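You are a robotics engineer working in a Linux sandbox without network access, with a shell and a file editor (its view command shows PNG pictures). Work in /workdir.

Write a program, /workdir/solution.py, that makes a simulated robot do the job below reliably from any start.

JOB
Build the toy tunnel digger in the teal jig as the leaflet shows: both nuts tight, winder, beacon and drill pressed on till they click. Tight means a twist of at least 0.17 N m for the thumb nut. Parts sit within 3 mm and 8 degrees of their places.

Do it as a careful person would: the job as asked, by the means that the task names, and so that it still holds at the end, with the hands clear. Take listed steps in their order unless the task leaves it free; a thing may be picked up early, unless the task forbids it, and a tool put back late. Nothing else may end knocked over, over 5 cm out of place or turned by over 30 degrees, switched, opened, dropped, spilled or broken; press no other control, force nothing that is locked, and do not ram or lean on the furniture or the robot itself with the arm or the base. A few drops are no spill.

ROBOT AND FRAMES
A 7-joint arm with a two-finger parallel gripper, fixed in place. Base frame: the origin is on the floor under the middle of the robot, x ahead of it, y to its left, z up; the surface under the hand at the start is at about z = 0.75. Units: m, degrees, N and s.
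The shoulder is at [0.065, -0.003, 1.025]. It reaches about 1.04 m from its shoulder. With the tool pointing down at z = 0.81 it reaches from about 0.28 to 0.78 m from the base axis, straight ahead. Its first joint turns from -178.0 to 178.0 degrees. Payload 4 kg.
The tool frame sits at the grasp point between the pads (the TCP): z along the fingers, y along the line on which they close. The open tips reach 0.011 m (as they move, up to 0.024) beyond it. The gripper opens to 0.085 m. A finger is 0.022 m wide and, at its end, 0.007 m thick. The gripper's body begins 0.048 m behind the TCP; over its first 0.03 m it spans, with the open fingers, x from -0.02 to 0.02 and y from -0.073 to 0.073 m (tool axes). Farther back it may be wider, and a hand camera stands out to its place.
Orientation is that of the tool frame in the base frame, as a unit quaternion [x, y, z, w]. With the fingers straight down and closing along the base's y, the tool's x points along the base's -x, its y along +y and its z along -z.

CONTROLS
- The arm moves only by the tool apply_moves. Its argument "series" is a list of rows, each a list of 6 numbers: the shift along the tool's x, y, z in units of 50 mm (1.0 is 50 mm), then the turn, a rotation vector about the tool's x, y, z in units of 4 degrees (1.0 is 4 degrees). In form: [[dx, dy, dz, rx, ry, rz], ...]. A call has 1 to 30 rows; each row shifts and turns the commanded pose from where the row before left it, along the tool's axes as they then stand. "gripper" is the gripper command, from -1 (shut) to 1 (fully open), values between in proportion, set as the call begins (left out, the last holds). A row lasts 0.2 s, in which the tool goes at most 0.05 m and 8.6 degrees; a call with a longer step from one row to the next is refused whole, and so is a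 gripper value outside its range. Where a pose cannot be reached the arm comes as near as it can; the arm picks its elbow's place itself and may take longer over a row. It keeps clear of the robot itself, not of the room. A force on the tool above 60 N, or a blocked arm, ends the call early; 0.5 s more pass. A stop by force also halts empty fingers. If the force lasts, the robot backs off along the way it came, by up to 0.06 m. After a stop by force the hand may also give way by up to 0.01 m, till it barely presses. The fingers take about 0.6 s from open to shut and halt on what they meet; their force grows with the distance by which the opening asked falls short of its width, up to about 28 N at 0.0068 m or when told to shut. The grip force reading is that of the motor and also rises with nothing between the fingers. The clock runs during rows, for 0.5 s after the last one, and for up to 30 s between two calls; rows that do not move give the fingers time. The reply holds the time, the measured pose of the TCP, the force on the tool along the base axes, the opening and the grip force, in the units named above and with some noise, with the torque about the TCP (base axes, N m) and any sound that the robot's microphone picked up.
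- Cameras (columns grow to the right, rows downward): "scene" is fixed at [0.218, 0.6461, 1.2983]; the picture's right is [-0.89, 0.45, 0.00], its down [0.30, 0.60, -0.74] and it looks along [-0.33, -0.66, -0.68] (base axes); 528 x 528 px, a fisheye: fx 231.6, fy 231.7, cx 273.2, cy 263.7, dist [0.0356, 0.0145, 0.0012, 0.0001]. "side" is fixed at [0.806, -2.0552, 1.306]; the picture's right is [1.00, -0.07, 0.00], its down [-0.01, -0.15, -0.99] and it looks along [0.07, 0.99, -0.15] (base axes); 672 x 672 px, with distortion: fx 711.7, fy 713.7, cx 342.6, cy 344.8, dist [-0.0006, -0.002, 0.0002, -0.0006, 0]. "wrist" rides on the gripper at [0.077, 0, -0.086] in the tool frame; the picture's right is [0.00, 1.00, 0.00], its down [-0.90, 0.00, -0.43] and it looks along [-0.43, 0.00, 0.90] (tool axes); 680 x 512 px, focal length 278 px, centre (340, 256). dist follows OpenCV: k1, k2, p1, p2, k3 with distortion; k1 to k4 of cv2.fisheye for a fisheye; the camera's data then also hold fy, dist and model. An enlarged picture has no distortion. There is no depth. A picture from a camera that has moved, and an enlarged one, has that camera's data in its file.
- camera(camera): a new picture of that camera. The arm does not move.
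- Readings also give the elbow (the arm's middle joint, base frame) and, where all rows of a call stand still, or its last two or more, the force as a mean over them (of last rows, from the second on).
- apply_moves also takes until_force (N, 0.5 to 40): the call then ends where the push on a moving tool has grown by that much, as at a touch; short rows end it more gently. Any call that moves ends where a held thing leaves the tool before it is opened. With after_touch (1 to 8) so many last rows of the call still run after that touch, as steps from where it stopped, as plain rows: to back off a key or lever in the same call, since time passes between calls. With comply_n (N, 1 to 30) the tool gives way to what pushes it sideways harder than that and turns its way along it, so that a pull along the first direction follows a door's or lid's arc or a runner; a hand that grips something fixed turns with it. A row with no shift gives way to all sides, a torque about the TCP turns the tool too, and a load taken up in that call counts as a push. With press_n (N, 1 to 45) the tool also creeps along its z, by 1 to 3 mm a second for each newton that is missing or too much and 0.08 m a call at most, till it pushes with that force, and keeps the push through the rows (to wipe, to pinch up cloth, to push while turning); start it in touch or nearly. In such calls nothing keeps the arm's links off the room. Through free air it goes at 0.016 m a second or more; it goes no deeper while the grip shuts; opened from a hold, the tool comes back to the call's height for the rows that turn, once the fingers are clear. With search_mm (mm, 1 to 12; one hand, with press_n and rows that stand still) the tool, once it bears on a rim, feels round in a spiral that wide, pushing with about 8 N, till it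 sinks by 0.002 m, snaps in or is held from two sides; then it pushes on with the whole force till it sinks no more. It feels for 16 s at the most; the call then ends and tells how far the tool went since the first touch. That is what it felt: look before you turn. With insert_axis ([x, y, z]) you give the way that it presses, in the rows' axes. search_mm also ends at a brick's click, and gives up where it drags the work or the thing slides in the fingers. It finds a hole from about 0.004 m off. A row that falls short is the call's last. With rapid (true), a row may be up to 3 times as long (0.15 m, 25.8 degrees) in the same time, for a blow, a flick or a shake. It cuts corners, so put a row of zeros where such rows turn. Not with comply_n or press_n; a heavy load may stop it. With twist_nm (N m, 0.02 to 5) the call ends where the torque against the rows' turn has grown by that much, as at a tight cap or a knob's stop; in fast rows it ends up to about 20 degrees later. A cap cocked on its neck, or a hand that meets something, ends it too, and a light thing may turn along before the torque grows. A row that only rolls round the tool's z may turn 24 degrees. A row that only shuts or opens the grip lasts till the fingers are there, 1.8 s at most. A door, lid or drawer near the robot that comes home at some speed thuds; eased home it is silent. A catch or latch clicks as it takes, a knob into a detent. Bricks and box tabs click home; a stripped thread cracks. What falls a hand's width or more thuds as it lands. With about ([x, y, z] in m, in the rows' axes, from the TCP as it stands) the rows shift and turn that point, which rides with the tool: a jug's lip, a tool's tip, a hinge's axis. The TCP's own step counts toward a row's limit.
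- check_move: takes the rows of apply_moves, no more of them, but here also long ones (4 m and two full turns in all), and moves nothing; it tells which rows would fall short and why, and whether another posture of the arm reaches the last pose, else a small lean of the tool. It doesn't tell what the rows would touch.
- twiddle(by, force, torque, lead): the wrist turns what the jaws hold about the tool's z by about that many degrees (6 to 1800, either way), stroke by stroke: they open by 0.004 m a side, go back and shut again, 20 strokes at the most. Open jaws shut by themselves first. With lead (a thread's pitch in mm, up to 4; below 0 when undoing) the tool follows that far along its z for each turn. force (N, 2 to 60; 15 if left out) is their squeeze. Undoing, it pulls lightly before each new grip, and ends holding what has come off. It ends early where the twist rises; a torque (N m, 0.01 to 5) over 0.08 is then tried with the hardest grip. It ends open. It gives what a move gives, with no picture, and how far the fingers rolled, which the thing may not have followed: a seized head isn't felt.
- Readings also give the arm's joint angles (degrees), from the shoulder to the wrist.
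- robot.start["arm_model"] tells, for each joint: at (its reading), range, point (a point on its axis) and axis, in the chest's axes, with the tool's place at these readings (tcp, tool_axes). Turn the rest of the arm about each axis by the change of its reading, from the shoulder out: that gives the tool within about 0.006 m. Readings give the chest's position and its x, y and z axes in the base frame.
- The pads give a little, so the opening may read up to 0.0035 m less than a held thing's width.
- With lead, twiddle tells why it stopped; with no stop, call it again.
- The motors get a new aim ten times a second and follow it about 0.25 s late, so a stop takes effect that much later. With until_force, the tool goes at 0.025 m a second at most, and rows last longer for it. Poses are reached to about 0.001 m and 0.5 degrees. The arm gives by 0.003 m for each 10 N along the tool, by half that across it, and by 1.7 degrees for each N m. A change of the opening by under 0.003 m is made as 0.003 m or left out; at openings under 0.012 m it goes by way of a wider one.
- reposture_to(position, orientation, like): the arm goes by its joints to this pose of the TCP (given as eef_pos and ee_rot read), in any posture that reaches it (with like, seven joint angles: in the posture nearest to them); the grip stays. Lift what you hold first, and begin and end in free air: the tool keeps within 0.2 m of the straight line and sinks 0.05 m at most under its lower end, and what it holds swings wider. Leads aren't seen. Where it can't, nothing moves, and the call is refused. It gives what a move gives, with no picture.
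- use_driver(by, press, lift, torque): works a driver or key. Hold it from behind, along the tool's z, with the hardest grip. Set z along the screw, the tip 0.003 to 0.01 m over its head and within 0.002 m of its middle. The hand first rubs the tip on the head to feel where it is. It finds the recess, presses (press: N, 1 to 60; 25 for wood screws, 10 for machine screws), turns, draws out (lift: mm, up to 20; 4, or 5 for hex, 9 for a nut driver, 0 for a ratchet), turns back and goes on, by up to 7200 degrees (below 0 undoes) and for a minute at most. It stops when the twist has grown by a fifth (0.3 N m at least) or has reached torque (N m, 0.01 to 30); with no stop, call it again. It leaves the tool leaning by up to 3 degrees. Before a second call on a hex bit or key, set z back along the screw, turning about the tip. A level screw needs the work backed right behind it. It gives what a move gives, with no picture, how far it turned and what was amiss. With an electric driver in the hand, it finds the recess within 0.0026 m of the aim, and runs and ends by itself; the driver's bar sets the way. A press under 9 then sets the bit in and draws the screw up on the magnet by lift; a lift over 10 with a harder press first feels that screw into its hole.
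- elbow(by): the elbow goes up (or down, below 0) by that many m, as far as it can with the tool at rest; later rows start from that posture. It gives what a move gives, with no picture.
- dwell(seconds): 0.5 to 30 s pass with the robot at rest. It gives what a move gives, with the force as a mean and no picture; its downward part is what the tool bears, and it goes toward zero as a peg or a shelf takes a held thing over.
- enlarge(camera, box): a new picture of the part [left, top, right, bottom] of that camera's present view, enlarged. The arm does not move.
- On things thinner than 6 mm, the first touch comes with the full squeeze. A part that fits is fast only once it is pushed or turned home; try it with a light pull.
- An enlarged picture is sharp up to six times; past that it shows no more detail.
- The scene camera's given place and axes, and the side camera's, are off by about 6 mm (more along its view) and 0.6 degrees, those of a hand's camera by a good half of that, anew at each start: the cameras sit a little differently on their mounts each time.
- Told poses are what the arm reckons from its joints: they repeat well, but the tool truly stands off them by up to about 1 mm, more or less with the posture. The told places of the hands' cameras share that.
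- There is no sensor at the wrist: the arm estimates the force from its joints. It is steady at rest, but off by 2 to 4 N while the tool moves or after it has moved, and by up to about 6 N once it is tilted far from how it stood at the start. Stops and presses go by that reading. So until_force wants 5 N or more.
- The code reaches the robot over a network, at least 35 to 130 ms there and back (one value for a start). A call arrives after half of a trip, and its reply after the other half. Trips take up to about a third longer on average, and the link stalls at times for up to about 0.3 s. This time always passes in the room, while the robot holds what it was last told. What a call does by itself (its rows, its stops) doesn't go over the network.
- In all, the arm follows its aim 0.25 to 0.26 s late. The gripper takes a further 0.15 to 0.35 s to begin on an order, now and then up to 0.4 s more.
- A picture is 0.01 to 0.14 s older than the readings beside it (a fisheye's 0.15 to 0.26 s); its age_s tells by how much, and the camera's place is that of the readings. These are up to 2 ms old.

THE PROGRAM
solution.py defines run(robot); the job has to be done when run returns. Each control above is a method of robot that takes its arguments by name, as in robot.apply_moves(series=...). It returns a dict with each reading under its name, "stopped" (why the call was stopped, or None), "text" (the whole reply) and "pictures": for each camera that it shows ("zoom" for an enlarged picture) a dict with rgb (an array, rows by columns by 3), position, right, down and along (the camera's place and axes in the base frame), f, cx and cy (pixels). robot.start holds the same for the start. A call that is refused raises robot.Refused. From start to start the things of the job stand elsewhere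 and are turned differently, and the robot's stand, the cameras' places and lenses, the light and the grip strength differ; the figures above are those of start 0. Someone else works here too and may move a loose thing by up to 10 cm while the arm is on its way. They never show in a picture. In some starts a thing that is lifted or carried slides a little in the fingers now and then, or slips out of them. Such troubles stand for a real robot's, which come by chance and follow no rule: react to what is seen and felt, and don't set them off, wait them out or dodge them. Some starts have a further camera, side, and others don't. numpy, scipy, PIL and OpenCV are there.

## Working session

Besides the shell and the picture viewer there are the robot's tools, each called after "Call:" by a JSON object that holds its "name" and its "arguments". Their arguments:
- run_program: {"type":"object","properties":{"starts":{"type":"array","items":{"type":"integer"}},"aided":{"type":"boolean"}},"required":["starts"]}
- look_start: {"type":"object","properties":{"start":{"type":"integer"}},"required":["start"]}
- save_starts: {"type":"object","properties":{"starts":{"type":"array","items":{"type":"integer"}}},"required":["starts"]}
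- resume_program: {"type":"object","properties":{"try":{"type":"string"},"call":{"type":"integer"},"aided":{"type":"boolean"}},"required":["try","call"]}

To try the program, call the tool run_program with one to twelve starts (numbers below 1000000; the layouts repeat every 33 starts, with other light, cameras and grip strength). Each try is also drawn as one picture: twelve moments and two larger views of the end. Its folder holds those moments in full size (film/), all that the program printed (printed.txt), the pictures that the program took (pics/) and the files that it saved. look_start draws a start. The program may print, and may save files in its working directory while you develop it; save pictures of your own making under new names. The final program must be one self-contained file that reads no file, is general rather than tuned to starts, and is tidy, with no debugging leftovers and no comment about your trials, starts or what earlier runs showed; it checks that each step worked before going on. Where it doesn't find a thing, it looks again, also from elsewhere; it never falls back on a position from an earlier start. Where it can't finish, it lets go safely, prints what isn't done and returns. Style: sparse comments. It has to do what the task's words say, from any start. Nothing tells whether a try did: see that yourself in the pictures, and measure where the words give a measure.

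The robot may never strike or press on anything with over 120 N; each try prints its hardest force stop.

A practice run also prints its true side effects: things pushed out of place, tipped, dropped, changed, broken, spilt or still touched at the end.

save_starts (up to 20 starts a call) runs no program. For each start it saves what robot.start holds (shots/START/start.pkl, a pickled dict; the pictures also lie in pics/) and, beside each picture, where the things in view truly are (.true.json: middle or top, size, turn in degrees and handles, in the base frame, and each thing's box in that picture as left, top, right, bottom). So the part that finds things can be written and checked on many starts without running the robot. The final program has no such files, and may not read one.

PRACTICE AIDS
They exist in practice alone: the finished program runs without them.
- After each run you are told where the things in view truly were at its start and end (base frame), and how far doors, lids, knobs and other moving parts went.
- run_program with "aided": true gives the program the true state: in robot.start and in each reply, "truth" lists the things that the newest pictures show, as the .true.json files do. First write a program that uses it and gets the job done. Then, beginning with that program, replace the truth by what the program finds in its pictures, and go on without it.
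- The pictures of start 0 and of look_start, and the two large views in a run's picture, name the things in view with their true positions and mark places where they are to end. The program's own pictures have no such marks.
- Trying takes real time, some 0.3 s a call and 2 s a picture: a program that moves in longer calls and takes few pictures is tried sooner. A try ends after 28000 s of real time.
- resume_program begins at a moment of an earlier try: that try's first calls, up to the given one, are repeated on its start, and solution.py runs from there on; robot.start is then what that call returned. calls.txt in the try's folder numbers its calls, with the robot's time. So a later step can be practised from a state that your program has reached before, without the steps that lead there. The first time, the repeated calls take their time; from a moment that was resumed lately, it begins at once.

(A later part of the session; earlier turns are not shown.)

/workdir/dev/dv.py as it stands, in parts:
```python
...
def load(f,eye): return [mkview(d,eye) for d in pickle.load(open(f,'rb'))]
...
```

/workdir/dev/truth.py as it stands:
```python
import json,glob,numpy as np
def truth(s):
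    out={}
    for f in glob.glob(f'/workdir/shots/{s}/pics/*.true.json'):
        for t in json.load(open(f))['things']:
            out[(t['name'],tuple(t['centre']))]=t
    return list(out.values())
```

```bash
cd /workdir/dev; cat s4_arm.py s5_kinds.py; cat e4.py; cat t3.py; cat dv.py
```

```text
# ---------------------------------------------------------------- the arm

SHOULDER = np.array([0.06, 0, 1.025])
UPPER_ARM, FOREARM, WRIST = 0.4208, 0.3143, 0.3095
FULL_REACH = 0.722
DOWN = np.diag([-1.0, 1, -1])
STILL = [0.0] * 6


def azimuth(p):
    return np.degrees(np.arctan2(p[1] - SHOULDER[1], p[0] - SHOULDER[0]))


def wrist_of(T):
    return T[:3, 3] - WRIST * T[:3, 2]


def posture(T):
    """The wrist's distance from the shoulder, its bend and its roll, with the elbow up."""
    w = wrist_of(T) - SHOULDER
    d = np.linalg.norm(w)
    out = unit(w * [1, 1, 0])
    rise = np.arctan2(w[2], w @ out) + np.arccos(np.clip((UPPER_ARM ** 2 + d * d - FOREARM ** 2) / (2 * UPPER_ARM * d), -1, 1))
    fore = unit(w - UPPER_ARM * (np.cos(rise) * out + np.sin(rise) * EZ)) @ T[:3, :3]
    return d, angle(fore, EZ), np.degrees(np.arctan2(fore[1], fore[0]))


def reachable(T, spare=0.0):
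    d, bend, roll = posture(T)
    return 0.27 < d < FULL_REACH - spare and 18 < bend < 110 and abs(roll) < 158


def tilt_of(T):
    return angle(T[:3, 2], -EZ)


def line(A, B, step=0.045, turn=8.0):
    d, a = gap(A, B)
    spin = rotvec(A[:3, :3].T @ B[:3, :3])
    return [pose(A[:3, 3] + (B[:3, 3] - A[:3, 3]) * s, A[:3, :3] @ rot(spin, s))
            for s in np.linspace(0, 1, int(max(d / step, a / turn)) + 2)[1:]]


def swing(corners, step, turn):
    """Poses along a polyline from its first pose to its last, turning the way round that the wrist allows."""
    ends = corners[0], corners[-1]
    leans = [rotvec(turn_onto(-EZ, T[:3, 2])) for T in ends]
    yaws = [yaw_of(rot(lean, -1) @ T[:3, :3] @ DOWN) for lean, T in zip(leans, ends)]
    wanted = posture(ends[1])[2] - posture(ends[0])[2] + wrap(azimuth(wrist_of(ends[1])) - azimuth(wrist_of(ends[0])))
    spin = wanted + wrap(yaws[1] - yaws[0] - wanted)
    pts = np.array([T[:3, 3] for T in corners])
    run = np.r_[0, np.cumsum(np.linalg.norm(np.diff(pts, axis=0), axis=1) + 1e-9)]
    path = []
    for s in np.linspace(0, 1, int(max(run[-1] / step, np.hypot(spin, np.linalg.norm(leans[1] - leans[0])) / turn)) + 2)[1:-1]:
        T = pose([np.interp(s * run[-1], run, c) for c in pts.T],
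                 rot(leans[0] + (leans[1] - leans[0]) * s, 1) @ rot(EZ, yaws[0] + spin * s) @ DOWN)
        w = wrist_of(T) - SHOULDER
        r = np.hypot(*w[:2])
        allowed = np.clip(r, 0.24, np.sqrt(max(FULL_REACH ** 2 - w[2] ** 2, 0.06)))
        path.append(shifted(T, w * [1, 1, 0] * (allowed / r - 1)))
    return path + [ends[1]]


class Arm:
    """Moves in the base frame. The robot goes on from its commanded pose, so that pose is tracked as aim."""

    def __init__(self, robot):
        self.robot = robot
        self.mount, self.white = TOLD_MOUNT, np.full(3, 255, np.float32)
        self.sounds = []
        self.read(robot.start)
        self.aim = self.tool

    def read(self, reply):
        self.reply = reply
        self.tool = pose(reply['eef_pos'], Rotation.from_quat(reply['ee_rot']).as_matrix())
        self.width, self.force = reply['gripper_width'], np.array(reply['wrist_force'])
        return reply

    def run(self, path, rest=0, **options):
        """Follows the poses; tells whether it got to the last."""
        rows, ends, T = [], [], self.aim
        for corner in path:
            for nxt in line(T, corner, 0.0499, 8.5):
                step = inv(T) @ nxt
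                rows.append([*map(float, step[:3, 3] / 0.05), *map(float, rotvec(step[:3, :3]) / 4)])
                ends.append(T := nxt)
        rows, ends = rows + [STILL] * rest, ends + [T] * rest
        for first in range(0, len(rows), 30):
            reply = self.read(self.robot.apply_moves(series=rows[first:first + 30], **options))
            self.aim = ends[:first + 30][-1]
            d, a = gap(self.aim, self.tool)
            if reply['stopped'] or d > 0.006 or a > 3:
                self.aim = self.tool
                return False
        return True

    def glide(self, path):
        """Follows a path through free air, keeping the elbow up."""
        count = -(-len(path) // 16)
        for k in range(count):
            if not self.run(path[k * len(path) // count:(k + 1) * len(path) // count], rest=2 * (k == count - 1)):
                return False
            if abs(self.reply['joint angles'][2]) > 22:
                self.read(self.robot.elbow(by=0.15))
        return True

    def open_to(self, width):
        self.run([], rest=1, gripper=float(np.clip(width / 0.0425 - 1, -1, 1)))

    def photo(self, points=None, margin=0.01):
        """A wrist picture, enlarged so that it just holds the points."""
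        if points is None:
            return View(self.robot.camera(camera='wrist')['pictures']['wrist'], self, self.width)
        whole = self.robot.start['pictures']['wrist']
        size = np.array(whole['rgb'].shape[1::-1], float)
        q = apply(inv(self.tool @ self.mount), points)
        depth = np.maximum(q[:, 2:], 0.03)
        px = [whole['cx'], whole['cy']] + whole['f'] * q[:, :2] / depth
        lo, hi = (px - whole['f'] * margin / depth).min(0).clip(0, size), (px + whole['f'] * margin / depth).max(0).clip(0, size)
        span = size * np.clip(((hi - lo) / size).max(), 1 / 6, 1)
        corner = np.clip((lo + hi - span) / 2, 0, size - span)
        reply = self.robot.enlarge(camera='wrist', box=[int(round(c)) for c in (*corner, *(corner + span))])
        return View(reply['pictures']['zoom'], self, self.width)

    def facing(self, point, distance, lean, spin=0.0, row=0.3):
        """The tool's pose that has a point in the clear part of the picture, leaning outward, the camera spun from the far side."""
        R = rot(EZ, azimuth(point)) @ rot(EY, -lean) @ rot(EZ, 180 + spin) @ DOWN
        return pose(point - R @ apply(self.mount, distance * unit(np.array([0, -row, 1]))), R)


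# ---------------------------------------------------------------- kinds of part and ways to hold them

Grip = collections.namedtuple('Grip', 'tool width cost final')
PITCHES = (0, 12, -12, 24, -24, 36, -36, 48, -48)


def pinches(point, across, width, depths, pitches=PITCHES, cost=0.0, final=True, down=-EZ):
    """Tool poses on a part (mm) that shut along across, with the finger tips the given depths past a point."""
    grips = []
    for (k, depth), pitch, side in itertools.product(enumerate(depths), pitches, (1, -1)):
        y, z = side * unit(np.array(across, float)), rot(unit(np.array(across, float)), pitch) @ down
        past = (depth - 8 * abs(np.sin(np.radians(pitch)))) * MM
        tool = pose(np.array(point) * MM + z * (past - finger_reach(width * MM)), np.c_[np.cross(y, z), y, z])
        grips.append(Grip(tool, width * MM, cost + 0.4 * k + abs(pitch) / 40, final))
    return grips


def turns(step, axis=EZ, about=(0, 0, 0)):
    return [nudge(np.eye(4), np.r_[0, 0, 0, np.radians(a) * axis], np.array(about) * MM) for a in range(0, 360, step)]


def pinches_round(point, width, depths, **options):
    return [g._replace(tool=S @ g.tool) for S in turns(30, about=point)[:6] for g in pinches(point, EY, width, depths, **options)]


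class Kind:
    """alike: the moves that leave a part as good as it was; period: the turn about z after which it looks the same."""

    def __init__(self, shape, grips, alike=(np.eye(4),), period=360, stand=np.eye(4), count=1):
        self.shape, self.grips, self.alike, self.period, self.stand, self.count = shape, grips, alike, period, stand, count


def make_kinds():
    spun, half = turns(15), turns(180)
    along_body = [(x, abs(x) / 40) for x in (0, -15, 15, -40, 40, -70, 70)]
    flat_side = rot(EX, 30) @ EY
    drill_grips = pinches((14, 0, 0), flat_side, 52.6, (0,), (0, 9, 18, 27, -9), down=np.cross(flat_side, EX))
    return {
        'shell': Kind(shell_shape(),
                      [g for x, cost in along_body for g in pinches((x, 0, 17), EY, 56, (9,), cost=cost)]
                      + [g for y in (-18.5, 18.5) for g in pinches_round((19, y, 33), 8, (5.5,), cost=3)]),
        'chassis': Kind(chassis_shape(),
                        [g for x, cost in along_body for g in pinches((x, 0, 22), EY, 56, (8,), cost=cost)]
                        + pinches_round((0, 0, 52), 6, (12,), cost=2.5)),
        'drill': Kind(drill_shape(), drill_grips, turns(60, EX), stand=pose((0, 0, 33.23 * MM), rot(EY, 18.62))),
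        'axle': Kind(axle_shape(),
                     pinches((0, 37.3, 22), EY, 12.4, (4,), (0,)) + pinches((0, 37.3, 0), EX, 53.8, (7,), cost=1.5, final=False)
                     + pinches((0, 0, 0), EX, 6, (7,), cost=1, final=False),
                     [A @ B for A in half for B in turns(10, EY)], 180, pose((0, 0, 26.9 * MM)), 2),
        'cab': Kind(cab_shape(), pinches((0, 0, 14), EY, 44, (8,)), turns(90), 90),
        'shaft': Kind(shaft_shape(),
                      pinches((40.5, 0, 0), EY, 14, (6,), PITCHES[:5]) + pinches((-46, 0, 0), EY, 22, (5,), PITCHES[:5], cost=0.6),
                      turns(10, EX), stand=pose((0, 0, 22 * MM))),
        'red gear': Kind(gear_shape('red', 18, 19.1, 7), pinches((0, 0, 15), EY, 14, (6.5,)), spun, 20),
        'blue gear': Kind(gear_shape('blue', 14, 15.7, 6.2), pinches((0, 0, 15), EY, 12.4, (6.5,)), spun, 360 / 14),
        'seat': Kind(seat_shape(), pinches((0, 0, 12), EY, 24, (4.5,)) + pinches((0, 0, 12), EX, 24, (4.5,), cost=0.3)),
        'nut': Kind(nut_shape(), pinches((0, 0, 10), EY, 24.8, (4,), (0,))
                    + pinches((0, 0, 9), EY, 24.8, (6,), PITCHES[1:], final=False), spun, 0, count=2),
        'beacon': Kind(beacon_shape(), pinches((0, 0, 9), EY, 18, (6,)), spun, 0),
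        'pipe': Kind(pipe_shape(), pinches((0, 0, 36), EY, 14, (11,)), spun, 0, count=2),
        'motor': Kind(motor_shape(), pinches((0, 0, 38), EY, 32, (6,)) + pinches((0, 0, 38), EX, 36, (6,), cost=0.2), half, 180),
        'winder': Kind(winder_shape(), pinches((0, 0, 26), EY, 4.8, (8,)) + pinches((0, 0, 26), EX, 29.8, (7,), cost=1),
                       half, 180),
    }


class Thing:
    def __init__(self, name, shape, T, kind=None):
        self.name, self.shape, self.pose, self.kind = name, shape, T, kind


def bodies(things):
    return [(t.shape, t.pose) for t in things]


def nearby(pairs, point, distance):
    return [(shape, T) for shape, T in pairs if np.linalg.norm(np.clip(point, *shape.bounds(T)) - point) < distance]


def pinpoint(views, shape, period, starts, spread, known, keep=4):
    """Searches the level round each start, through all turns about the upright; returns scored poses, best first."""
    step = max(1.5 * MM, shape.radius / 14)
    turn = np.degrees(1.6 * step / shape.radius)
    rough, found = [], []
    for T in starts:
        shown, others = seeing(views, shape, T, 4), nearby(known, T[:3, 3], 0.15)
        if shown:
            poses = turned(shape, T, np.arange(0, period or 1, turn))
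            rough += [(*r, shown, others) for r in best_of(shown[:1], shape, poses, grid(spread, step), 0.7 * step, others, 3)]
    for _, T, shown, others in sorted(rough, key=lambda r: -r[0])[:keep]:
        finer = turned(shape, T, np.arange(-2, 3) * turn / 3 if period else [0])
        _, T = best_of(shown[:2], shape, finer, grid(step, step / 3), 0.3 * step, others)[0]
        T = fit(shown, shape, T, (5, 5, 0.6, 0, 0, 10 if period else 0), others, reaches=(step / MM / 2 + 0.7, 1.2, 0.8))
        score, count = agreement(shown, shape, T, others)
        if clearance(shape, T, others) > -2.5 * MM:
            found.append((score * count / (count + 10), T))
    return sorted(found, key=lambda f: -f[0])


def discover(views, kind, stand, area, known):
    """Scored poses at which a part of this kind seems to stand apart from all that is known."""
    shape = kind.shape
    middle = apply(stand, shape.middle)
    spots = likely_spots(views, shape, area, middle[2], known, 16 if shape.solids[0].colour in PLAIN else 6)
    return pinpoint(views, shape, kind.period, [shifted(stand, p - middle) for p in spots], np.clip(0.8 * shape.radius, 0.014, 0.055), known, 10)


import pickle
def keep(name, views):
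    pickle.dump([dict(tool=v.tool, f=v.f, centre=v.centre, width=v.width, rgb=v.rgb.astype('u1')) for v in views], open(name + '.pkl', 'wb'))


def run(robot):
    arm = Arm(robot); jig = jig_shape()
    def go(T, z=0.0):
        A = arm.aim; top = max(A[2, 3], T[2, 3]) if z else 0
        path = swing([A, T], 0.045, 8)
        ok = arm.glide(path)
        ok or print('go', ok, np.round(gap(arm.tool, T), 4), np.round(posture(T), 2), arm.reply['joint angles'])
    def gaze(p, d, spin=0, leans=(10, 20, 30, 40, 50)):
        go(next((T for T in (arm.facing(p, d, l, spin) for l in leans) if reachable(T, 0.01)),arm.aim))
    out = unit((arm.tool[:3, 3] - SHOULDER) * [1, 1, 0])
    gaze(SHOULDER * [1, 1, 0] + 0.6 * out + 0.75 * EZ, 0.5, leans=(20, 25, 15))
    v = arm.photo(); keep('first', [v])
    img = v.smooth(2.0).reshape(-1, 3); w = np.median(img[img.min(1) > np.percentile(img.min(1), 75)], 0); arm.white = (255 * w / w.max()).astype('f4')
    best = []
    for p in likely_spots([v], jig, 0.775, [], 3):
        best += best_of([v], jig, [flat(p[0], p[1], 0.75, azimuth(p) - 90 + a) for a in range(-45, 46, 5)], grid(0.03, 0.005), 0.005)
    s, J = max(best, key=lambda f: f[0])
    J = fit([v], jig, J, (30, 30, 5, 0, 0, 10), reaches=(6, 4, 3, 2))
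    print('jig', s, J[:3, 3], yaw_of(J), agreement([v], jig, J), arm.white)
    V = []
    for u in (0.03, -0.28, 0.38):
        gaze(apply(J, (u, 0.01, 0)), 0.5)
        V.append(arm.photo())
        for y in (-0.15, 0.02, 0.19):
            V.append(arm.photo(apply(J, box((u - 0.185, u + 0.185), (y - 0.1, y + 0.1), (0, 0))), 0.005))
    keep('survey', V); V = []
    for spin, lean, d in ((90, 0, 0.27), (-90, 0, 0.27), (0, 0, 0.25), (0, 30, 0.2)):
        gaze(apply(J, (0, 0, 0.03)), d, spin, (lean, lean + 8, lean + 16))
        for x in (-1, 1):
            V.append(arm.photo(apply(J, box((0, 0.115 * x), (-0.055, 0.055), (0, 0.03))), 0.005))
    V.append(arm.photo(apply(arm.tool, box((-11, 11), (-48, 48), (-20, 14)) * MM), 0.003))
    keep('calib', V)
    pickle.dump(dict(J=J, white=arm.white), open('state.pkl', 'wb'))
from dv import *
from truth import truth
K=make_kinds(); jig=jig_shape(); leaf=leaflet_shape(); rest=rest_shape()
NAME={'shell':'yellow shell','chassis':'black chassis','axle':'wheel axle','cab':'orange cab','shaft':'green shaft','red gear':'red gear','blue gear':'blue gear','seat':'red seat','nut':'thumb nut','beacon':'blue beacon','pipe':'exhaust pipe','motor':'white motor','winder':'silver winder'}
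ims=[]; crops=[]
def crop(views,shape,T,txt):
    v=seeing(views,shape,T,1)[0]; c=v.project(apply(T,shape.middle)); r=int(shape.radius*v.scale(T[:3,3])*1.3)+10
    im=cv2.resize(cv2.getRectSubPix((255*(v.rgb/255)**.7).astype('u1'),(2*r,2*r),tuple(map(float,c))),(220,220))
    for p in v.edges(shape,T,(),150)[1]: cv2.circle(im,tuple(((p-c)*110/r+110).astype(int)),0,(255,0,255),-1)
    cv2.putText(im,txt,(2,12),0,.45,(255,0,0),1); return im
for s in map(int,sys.argv[1:]):
    c=pickle.load(open(f'../runs/009_start{s}/cal.pkl','rb')); eye=Eye(c['mount'],c['white']); J=c['J']; S=load(f'../runs/009_start{s}/survey.pkl',eye); t=time.time()
    wide=S[::4]; tiles=[v for i,v in enumerate(S) if i%4]
    sc,L=best_of(wide,leaf,[J@flat(0.01,0.09,0,a) for a in range(-8,9,2)],apply(J,grid(0.12,0.005)*[1,.4,0])-J[:3,3],0.004,[(jig,J)])[0]
    L=fit(S,leaf,L,(20,20,1,0,0,4),[(jig,J)],reaches=(6,4,3,2,1.5))
    print(s,'leaflet',round(sc,2),(inv(J)@L)[:3,3],round(yaw_of(inv(J)@L),1),np.round(agreement(S,leaf,L),2),round(time.time()-t,1))
    known=[(jig,J),(leaf,L)]; tr=truth(s); e=[bench_edge(S,J,o,sp,known) for o,sp in ((-EX,(-.25,.15)),(-EY,(-.3,.4)),(EY,(-.55,.35)),(EX,(-.15,.25)))]; print('edge',np.round(e,3)); area=(J,np.array([-e[0],-e[1]]),np.array([e[3],e[2]]))
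    for name,k in K.items():
        t=time.time(); out=''
        F=discover(tiles,k,k.stand,area,known); n=0; nxt=0
        for sc,T in F:
            if clearance(k.shape,T,known)<-2.5e-3: continue
            if n==k.count:
                nxt=sc
                if name in('motor','winder','pipe','drill'): crops.append(crop(tiles,k.shape,T,f'{name} F {sc:.2f}'))
                break
            n+=1; known.append((k.shape,T)); m=apply(T,k.shape.middle)
            e=min([np.linalg.norm((m-x['centre'])[:2]) for x in tr if x['name']==NAME.get(name)] or [0]); out+=f' {sc:.2f} ({e*1000:.1f})'
            if name in('motor','winder','chassis') or e>.01: crops.append(crop(tiles,k.shape,T,f'{name} {sc:.2f} {e*1000:.0f}'))
            if name=='shaft': known.append((rest,T@flat(0,0,-.022)))
        print(f'{name}:{out} next {nxt:.2f} {time.time()-t:.0f}s',end=' | ')
    print()
    ims+=[draw(wide[i],known) [:340] for i in (2,0,1)]
sheet(crops,8,path=f'../pics/m{sys.argv[1]}.png',flip=False)
import pickle,glob,os,sys,time
for _f in sorted(glob.glob('/workdir/dev/s[1-9]_*.py')): exec(compile(open(_f).read(),_f,'exec'))
np.set_printoptions(precision=4,suppress=True,linewidth=160)
class Eye: 
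    def __init__(s,m=None,white=(255,255,255)): s.mount=TOLD_MOUNT.copy() if m is None else m; s.white=np.array(white,'f4')
def mkview(d,eye):
    v=View.__new__(View); v.tool,v.f,v.centre,v.width=d['tool'],d['f'],d['centre'],d['width']; v.rgb=d['rgb'].astype('f4'); v.size=np.array(v.rgb.shape[1::-1]); v.cache={}; v.eye=eye; return v
def load(f,eye): return [mkview(d,eye) for d in pickle.load(open(f,'rb'))]
def draw(view,items,gamma=0.7,others=()):
    im=(255*(view.rgb/255)**gamma).astype('u1').copy()
    for i,(shape,T) in enumerate(items):
        pts,px,n=view.edges(shape,T,[o for j,o in enumerate(items) if j!=i]+list(others),most=5000)
        for p,q in zip(px,n):
            t=np.array([q[1],-q[0]])*1.0
            cv2.line(im,tuple(np.round((p-t)*16).astype(int)),tuple(np.round((p+t)*16).astype(int)),(255,0,255),1,cv2.LINE_AA,4)
    return im
def sheet(ims,cols,path='/workdir/pics/m.png',flip=True,scale=1):
    ims=[i[::-1,::-1] if flip else i for i in ims]
    while len(ims)%cols: ims.append(ims[0]*0)
    W=np.vstack([np.hstack(ims[i:i+cols]) for i in range(0,len(ims),cols)])
    if scale!=1: W=cv2.resize(W,None,fx=scale,fy=scale,interpolation=cv2.INTER_AREA)
    cv2.imwrite(path,W[...,::-1])
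```

View /workdir/pics/leaf1.png

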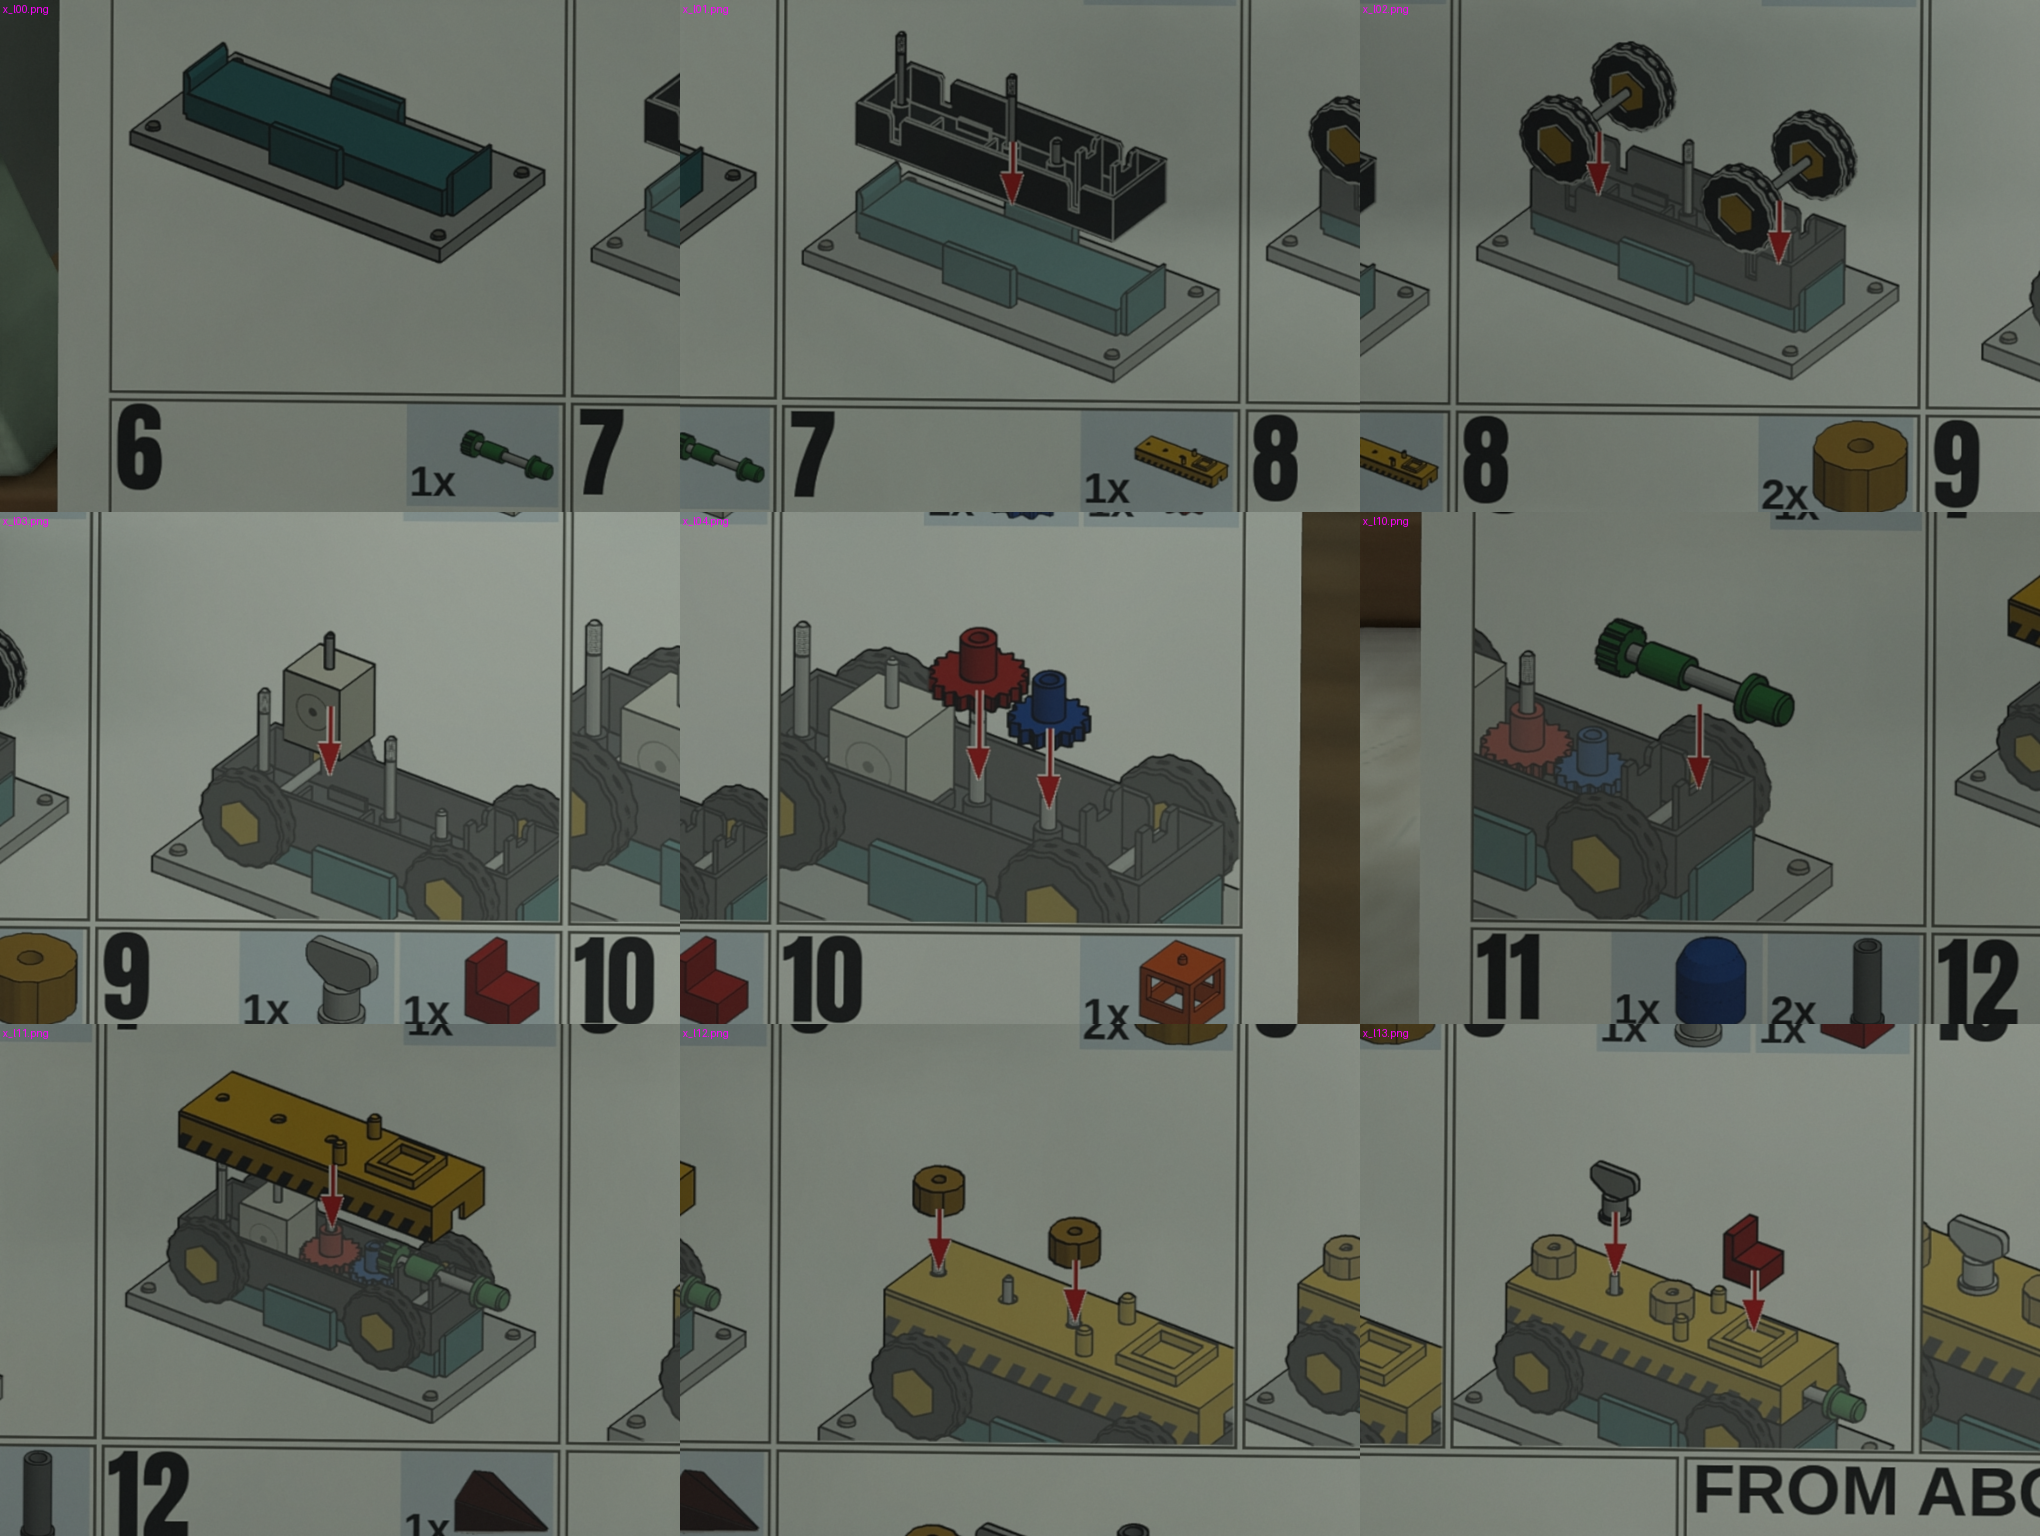

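View /workdir/pics/lay0.png

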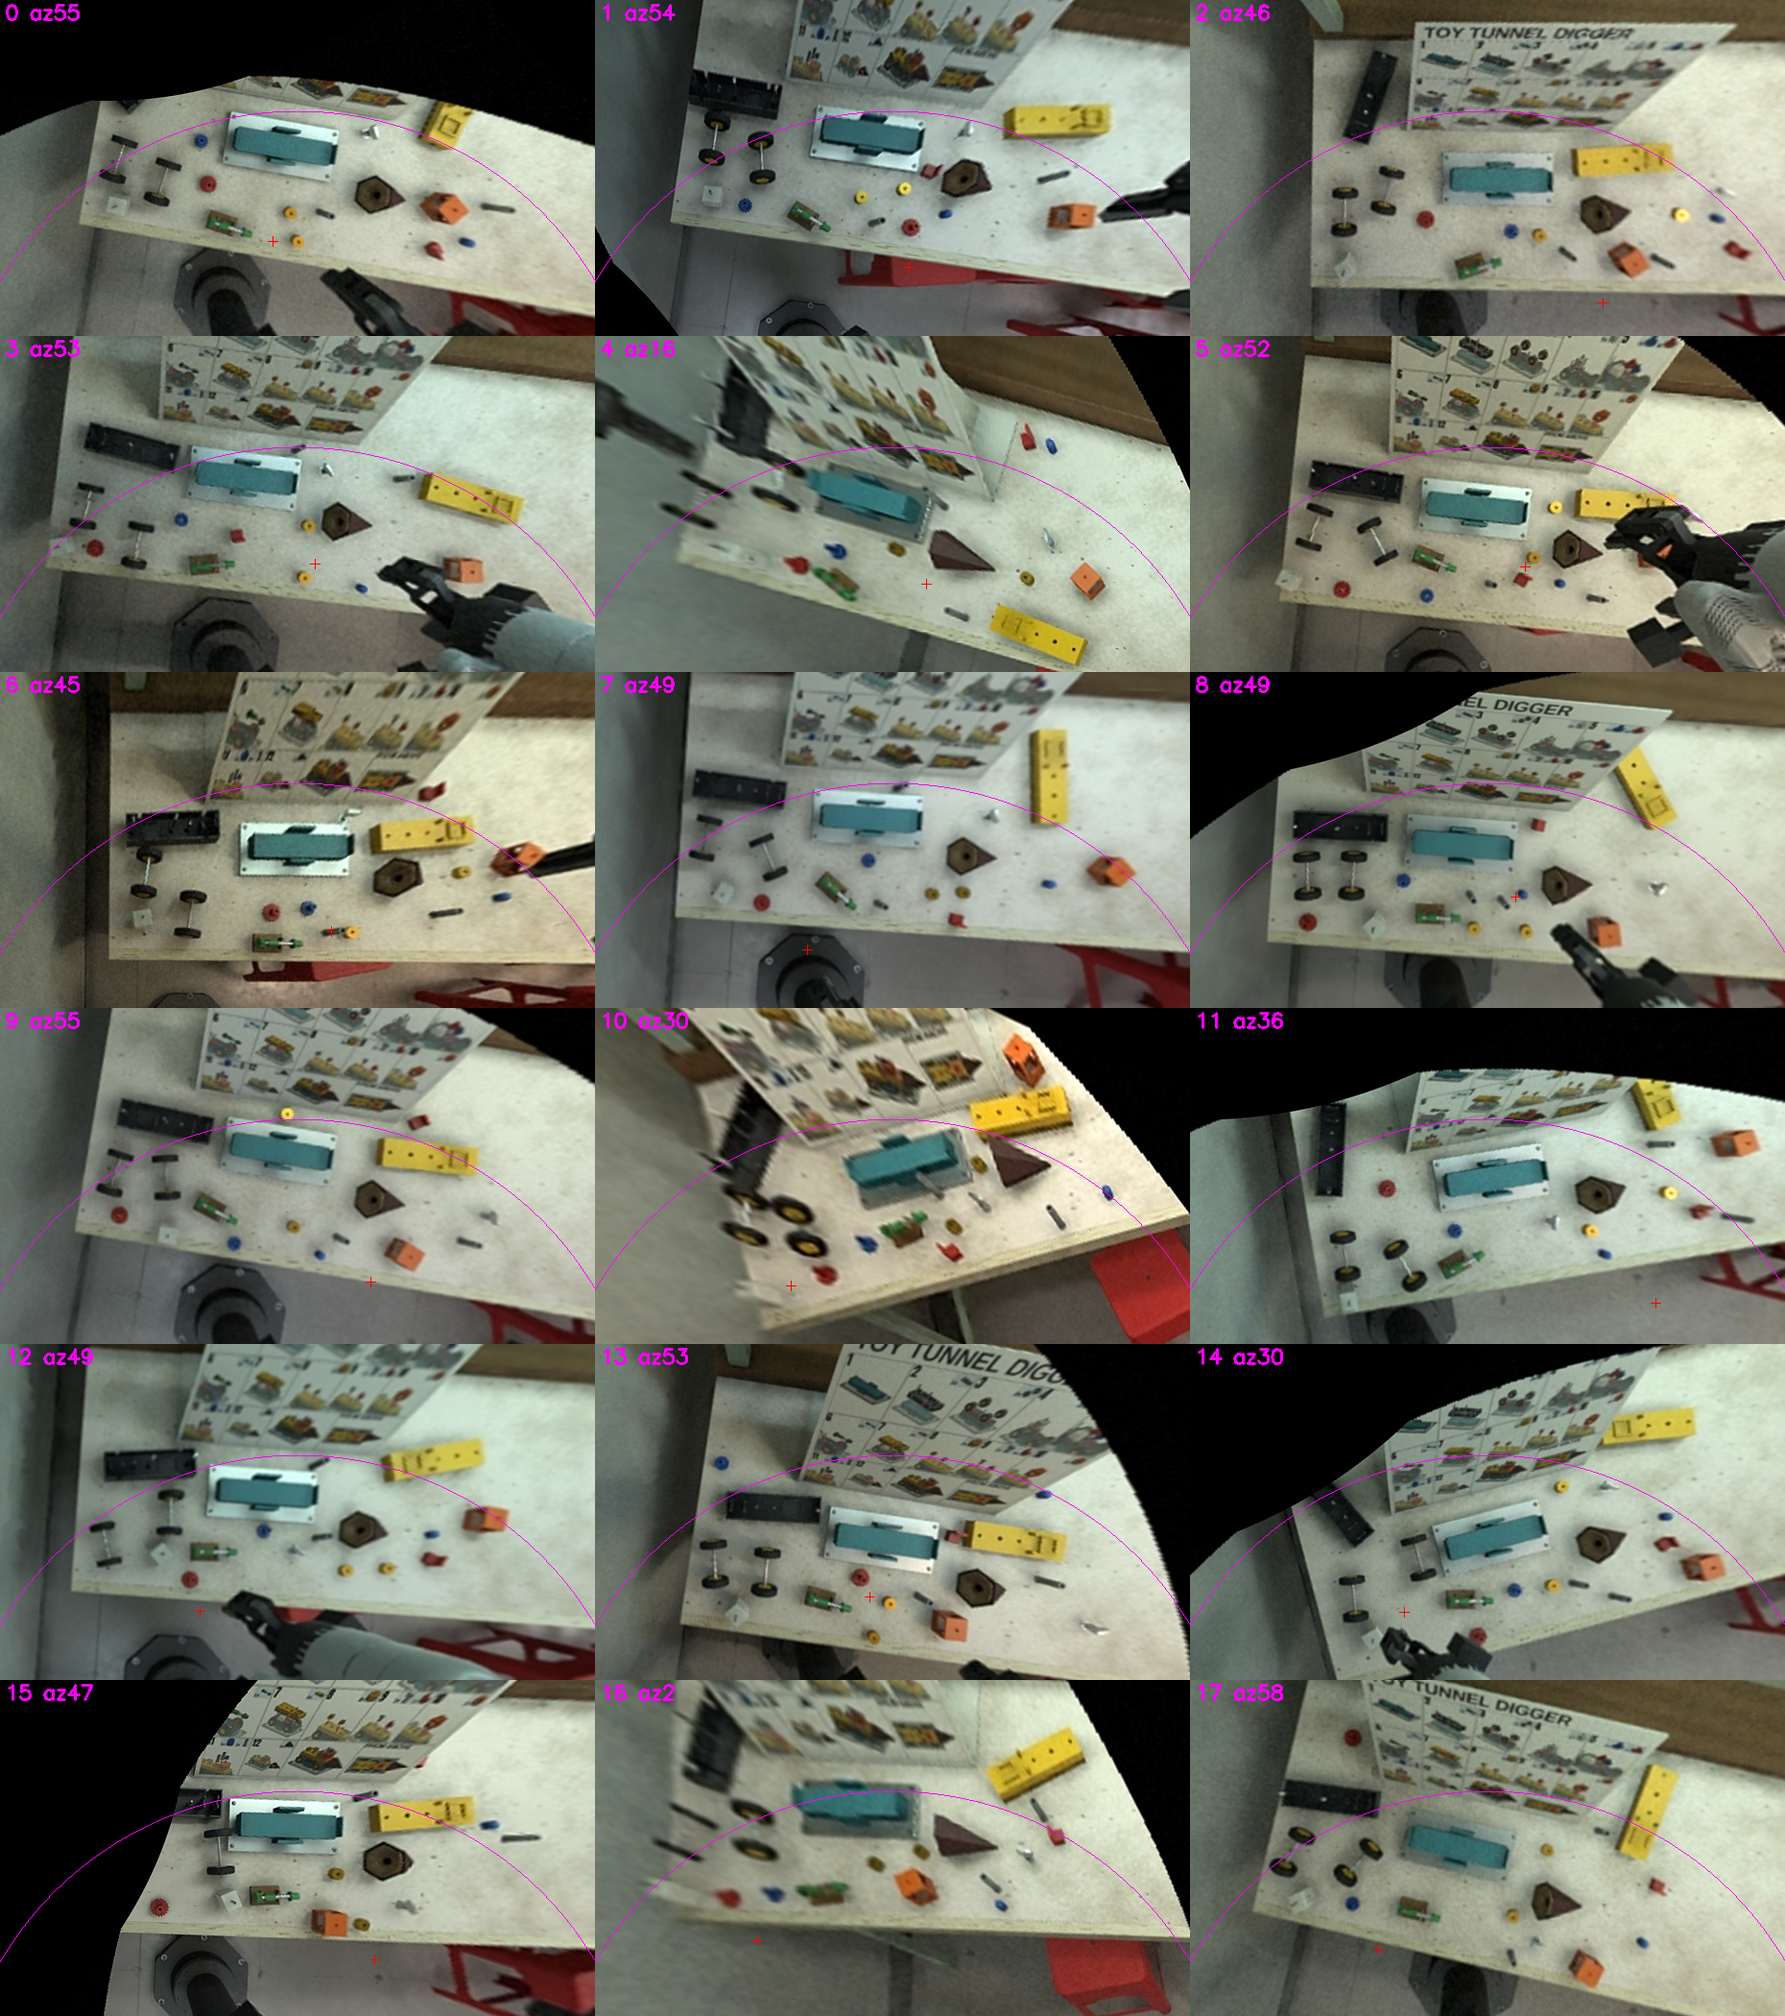

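```bash
cd /workdir/dev; cat truth.py; ls ../runs; ls ../runs/009_start8
```

```text
import json,glob,numpy as np
def truth(s):
    out={}
    for f in glob.glob(f'/workdir/shots/{s}/pics/*.true.json'):
        for t in json.load(open(f))['things']:
            out[(t['name'],tuple(t['centre']))]=t
    return list(out.values())
003_start7
004_start7
005_start8
006_start8
007_start8
008_start10
008_start22
008_start8
009_start13
009_start20
009_start22
009_start29
009_start31
009_start8
cal.pkl
calib.pkl
calls.txt
film
film.png
first.pkl
pics
printed.txt
solution.py
state.pkl
survey.pkl
```

View /workdir/pics/leaf2.png

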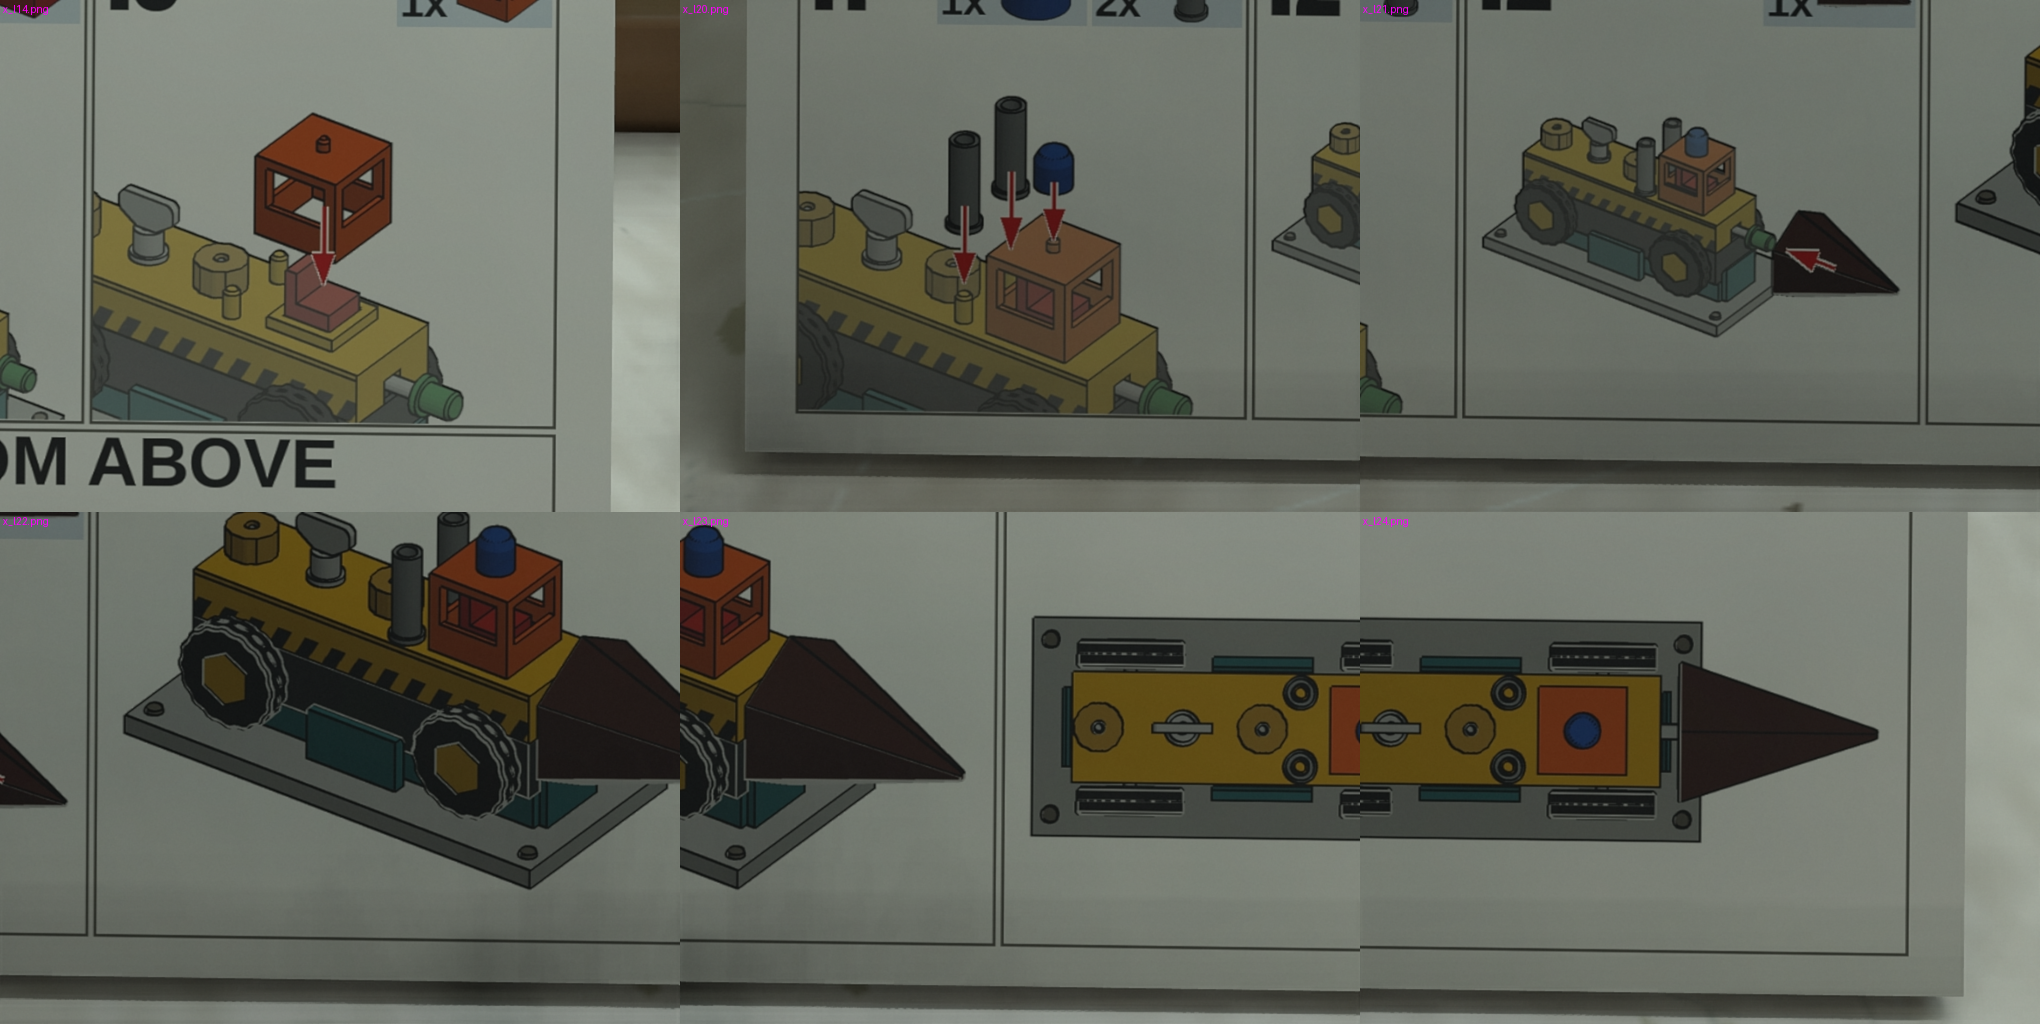

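```bash
cd /workdir; python -c "
import json,glob
for f in glob.glob('shots/8/pics/*scene*.true.json'):
    d=json.load(open(f)); print(d.keys())
    for t in d['things']: print({k:v for k,v in t.items() if k!='box'})
"
```

```text
dict_keys(['time_s', 'things'])
{'name': 'black chassis', 'centre': [0.239, 0.674, 0.784], 'size': [0.19, 0.056, 0.069], 'yaw': -43.0, 'tilt': 0, 'foot_top_z': [0.75, 0.819]}
{'name': 'wheel axle', 'centre': [0.124, 0.643, 0.777], 'size': [0.054, 0.088, 0.054], 'yaw': -39.0, 'tilt': 9, 'foot_top_z': [0.746, 0.808]}
{'name': 'wheel axle', 'centre': [0.194, 0.584, 0.777], 'size': [0.054, 0.088, 0.054], 'yaw': -45.0, 'tilt': 9, 'foot_top_z': [0.746, 0.808]}
{'name': 'white motor', 'centre': [0.161, 0.48, 0.782], 'size': [0.036, 0.032, 0.065], 'yaw': 88.0, 'tilt': 0, 'foot_top_z': [0.75, 0.815]}
{'name': 'red gear', 'centre': [0.051, 0.568, 0.761], 'size': [0.035, 0.035, 0.022], 'yaw': -156.0, 'tilt': 0, 'foot_top_z': [0.75, 0.772]}
{'name': 'blue gear', 'centre': [0.259, 0.504, 0.761], 'size': [0.028, 0.028, 0.022], 'yaw': -25.0, 'tilt': 0, 'foot_top_z': [0.75, 0.772]}
{'name': 'green shaft', 'centre': [0.267, 0.404, 0.772], 'size': [0.022, 0.022, 0.088], 'yaw': 48.0, 'tilt': 90, 'foot_top_z': [0.759, 0.785]}
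{'name': 'yellow shell', 'centre': [0.758, 0.341, 0.77], 'size': [0.19, 0.056, 0.04], 'yaw': -102.0, 'tilt': 0, 'foot_top_z': [0.75, 0.79]}
{'name': 'exhaust pipe', 'centre': [0.345, 0.393, 0.773], 'size': [0.017, 0.016, 0.046], 'yaw': -47.0, 'tilt': 0, 'foot_top_z': [0.75, 0.796]}
{'name': 'exhaust pipe', 'centre': [0.387, 0.342, 0.773], 'size': [0.017, 0.016, 0.046], 'yaw': -2.0, 'tilt': 0, 'foot_top_z': [0.75, 0.796]}
{'name': 'red seat', 'centre': [0.546, 0.409, 0.765], 'size': [0.024, 0.024, 0.03], 'yaw': -55.0, 'tilt': 0, 'foot_top_z': [0.75, 0.78]}
{'name': 'orange cab', 'centre': [0.502, 0.164, 0.774], 'size': [0.044, 0.044, 0.048], 'yaw': 145.0, 'tilt': 0, 'foot_top_z': [0.75, 0.798]}
{'name': 'thumb nut', 'centre': [0.383, 0.261, 0.757], 'size': [0.025, 0.024, 0.014], 'yaw': 51.0, 'tilt': 0, 'foot_top_z': [0.75, 0.764]}
{'name': 'thumb nut', 'centre': [0.305, 0.335, 0.757], 'size': [0.025, 0.024, 0.014], 'yaw': -24.0, 'tilt': 0, 'foot_top_z': [0.75, 0.764]}
{'name': 'blue beacon', 'centre': [0.427, 0.323, 0.76], 'size': [0.018, 0.018, 0.02], 'yaw': -64.0, 'tilt': 0, 'foot_top_z': [0.75, 0.77]}
{'name': 'silver winder', 'centre': [0.644, 0.157, 0.766], 'size': [0.03, 0.017, 0.032], 'yaw': -169.0, 'tilt': 0, 'foot_top_z': [0.75, 0.782]}
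```

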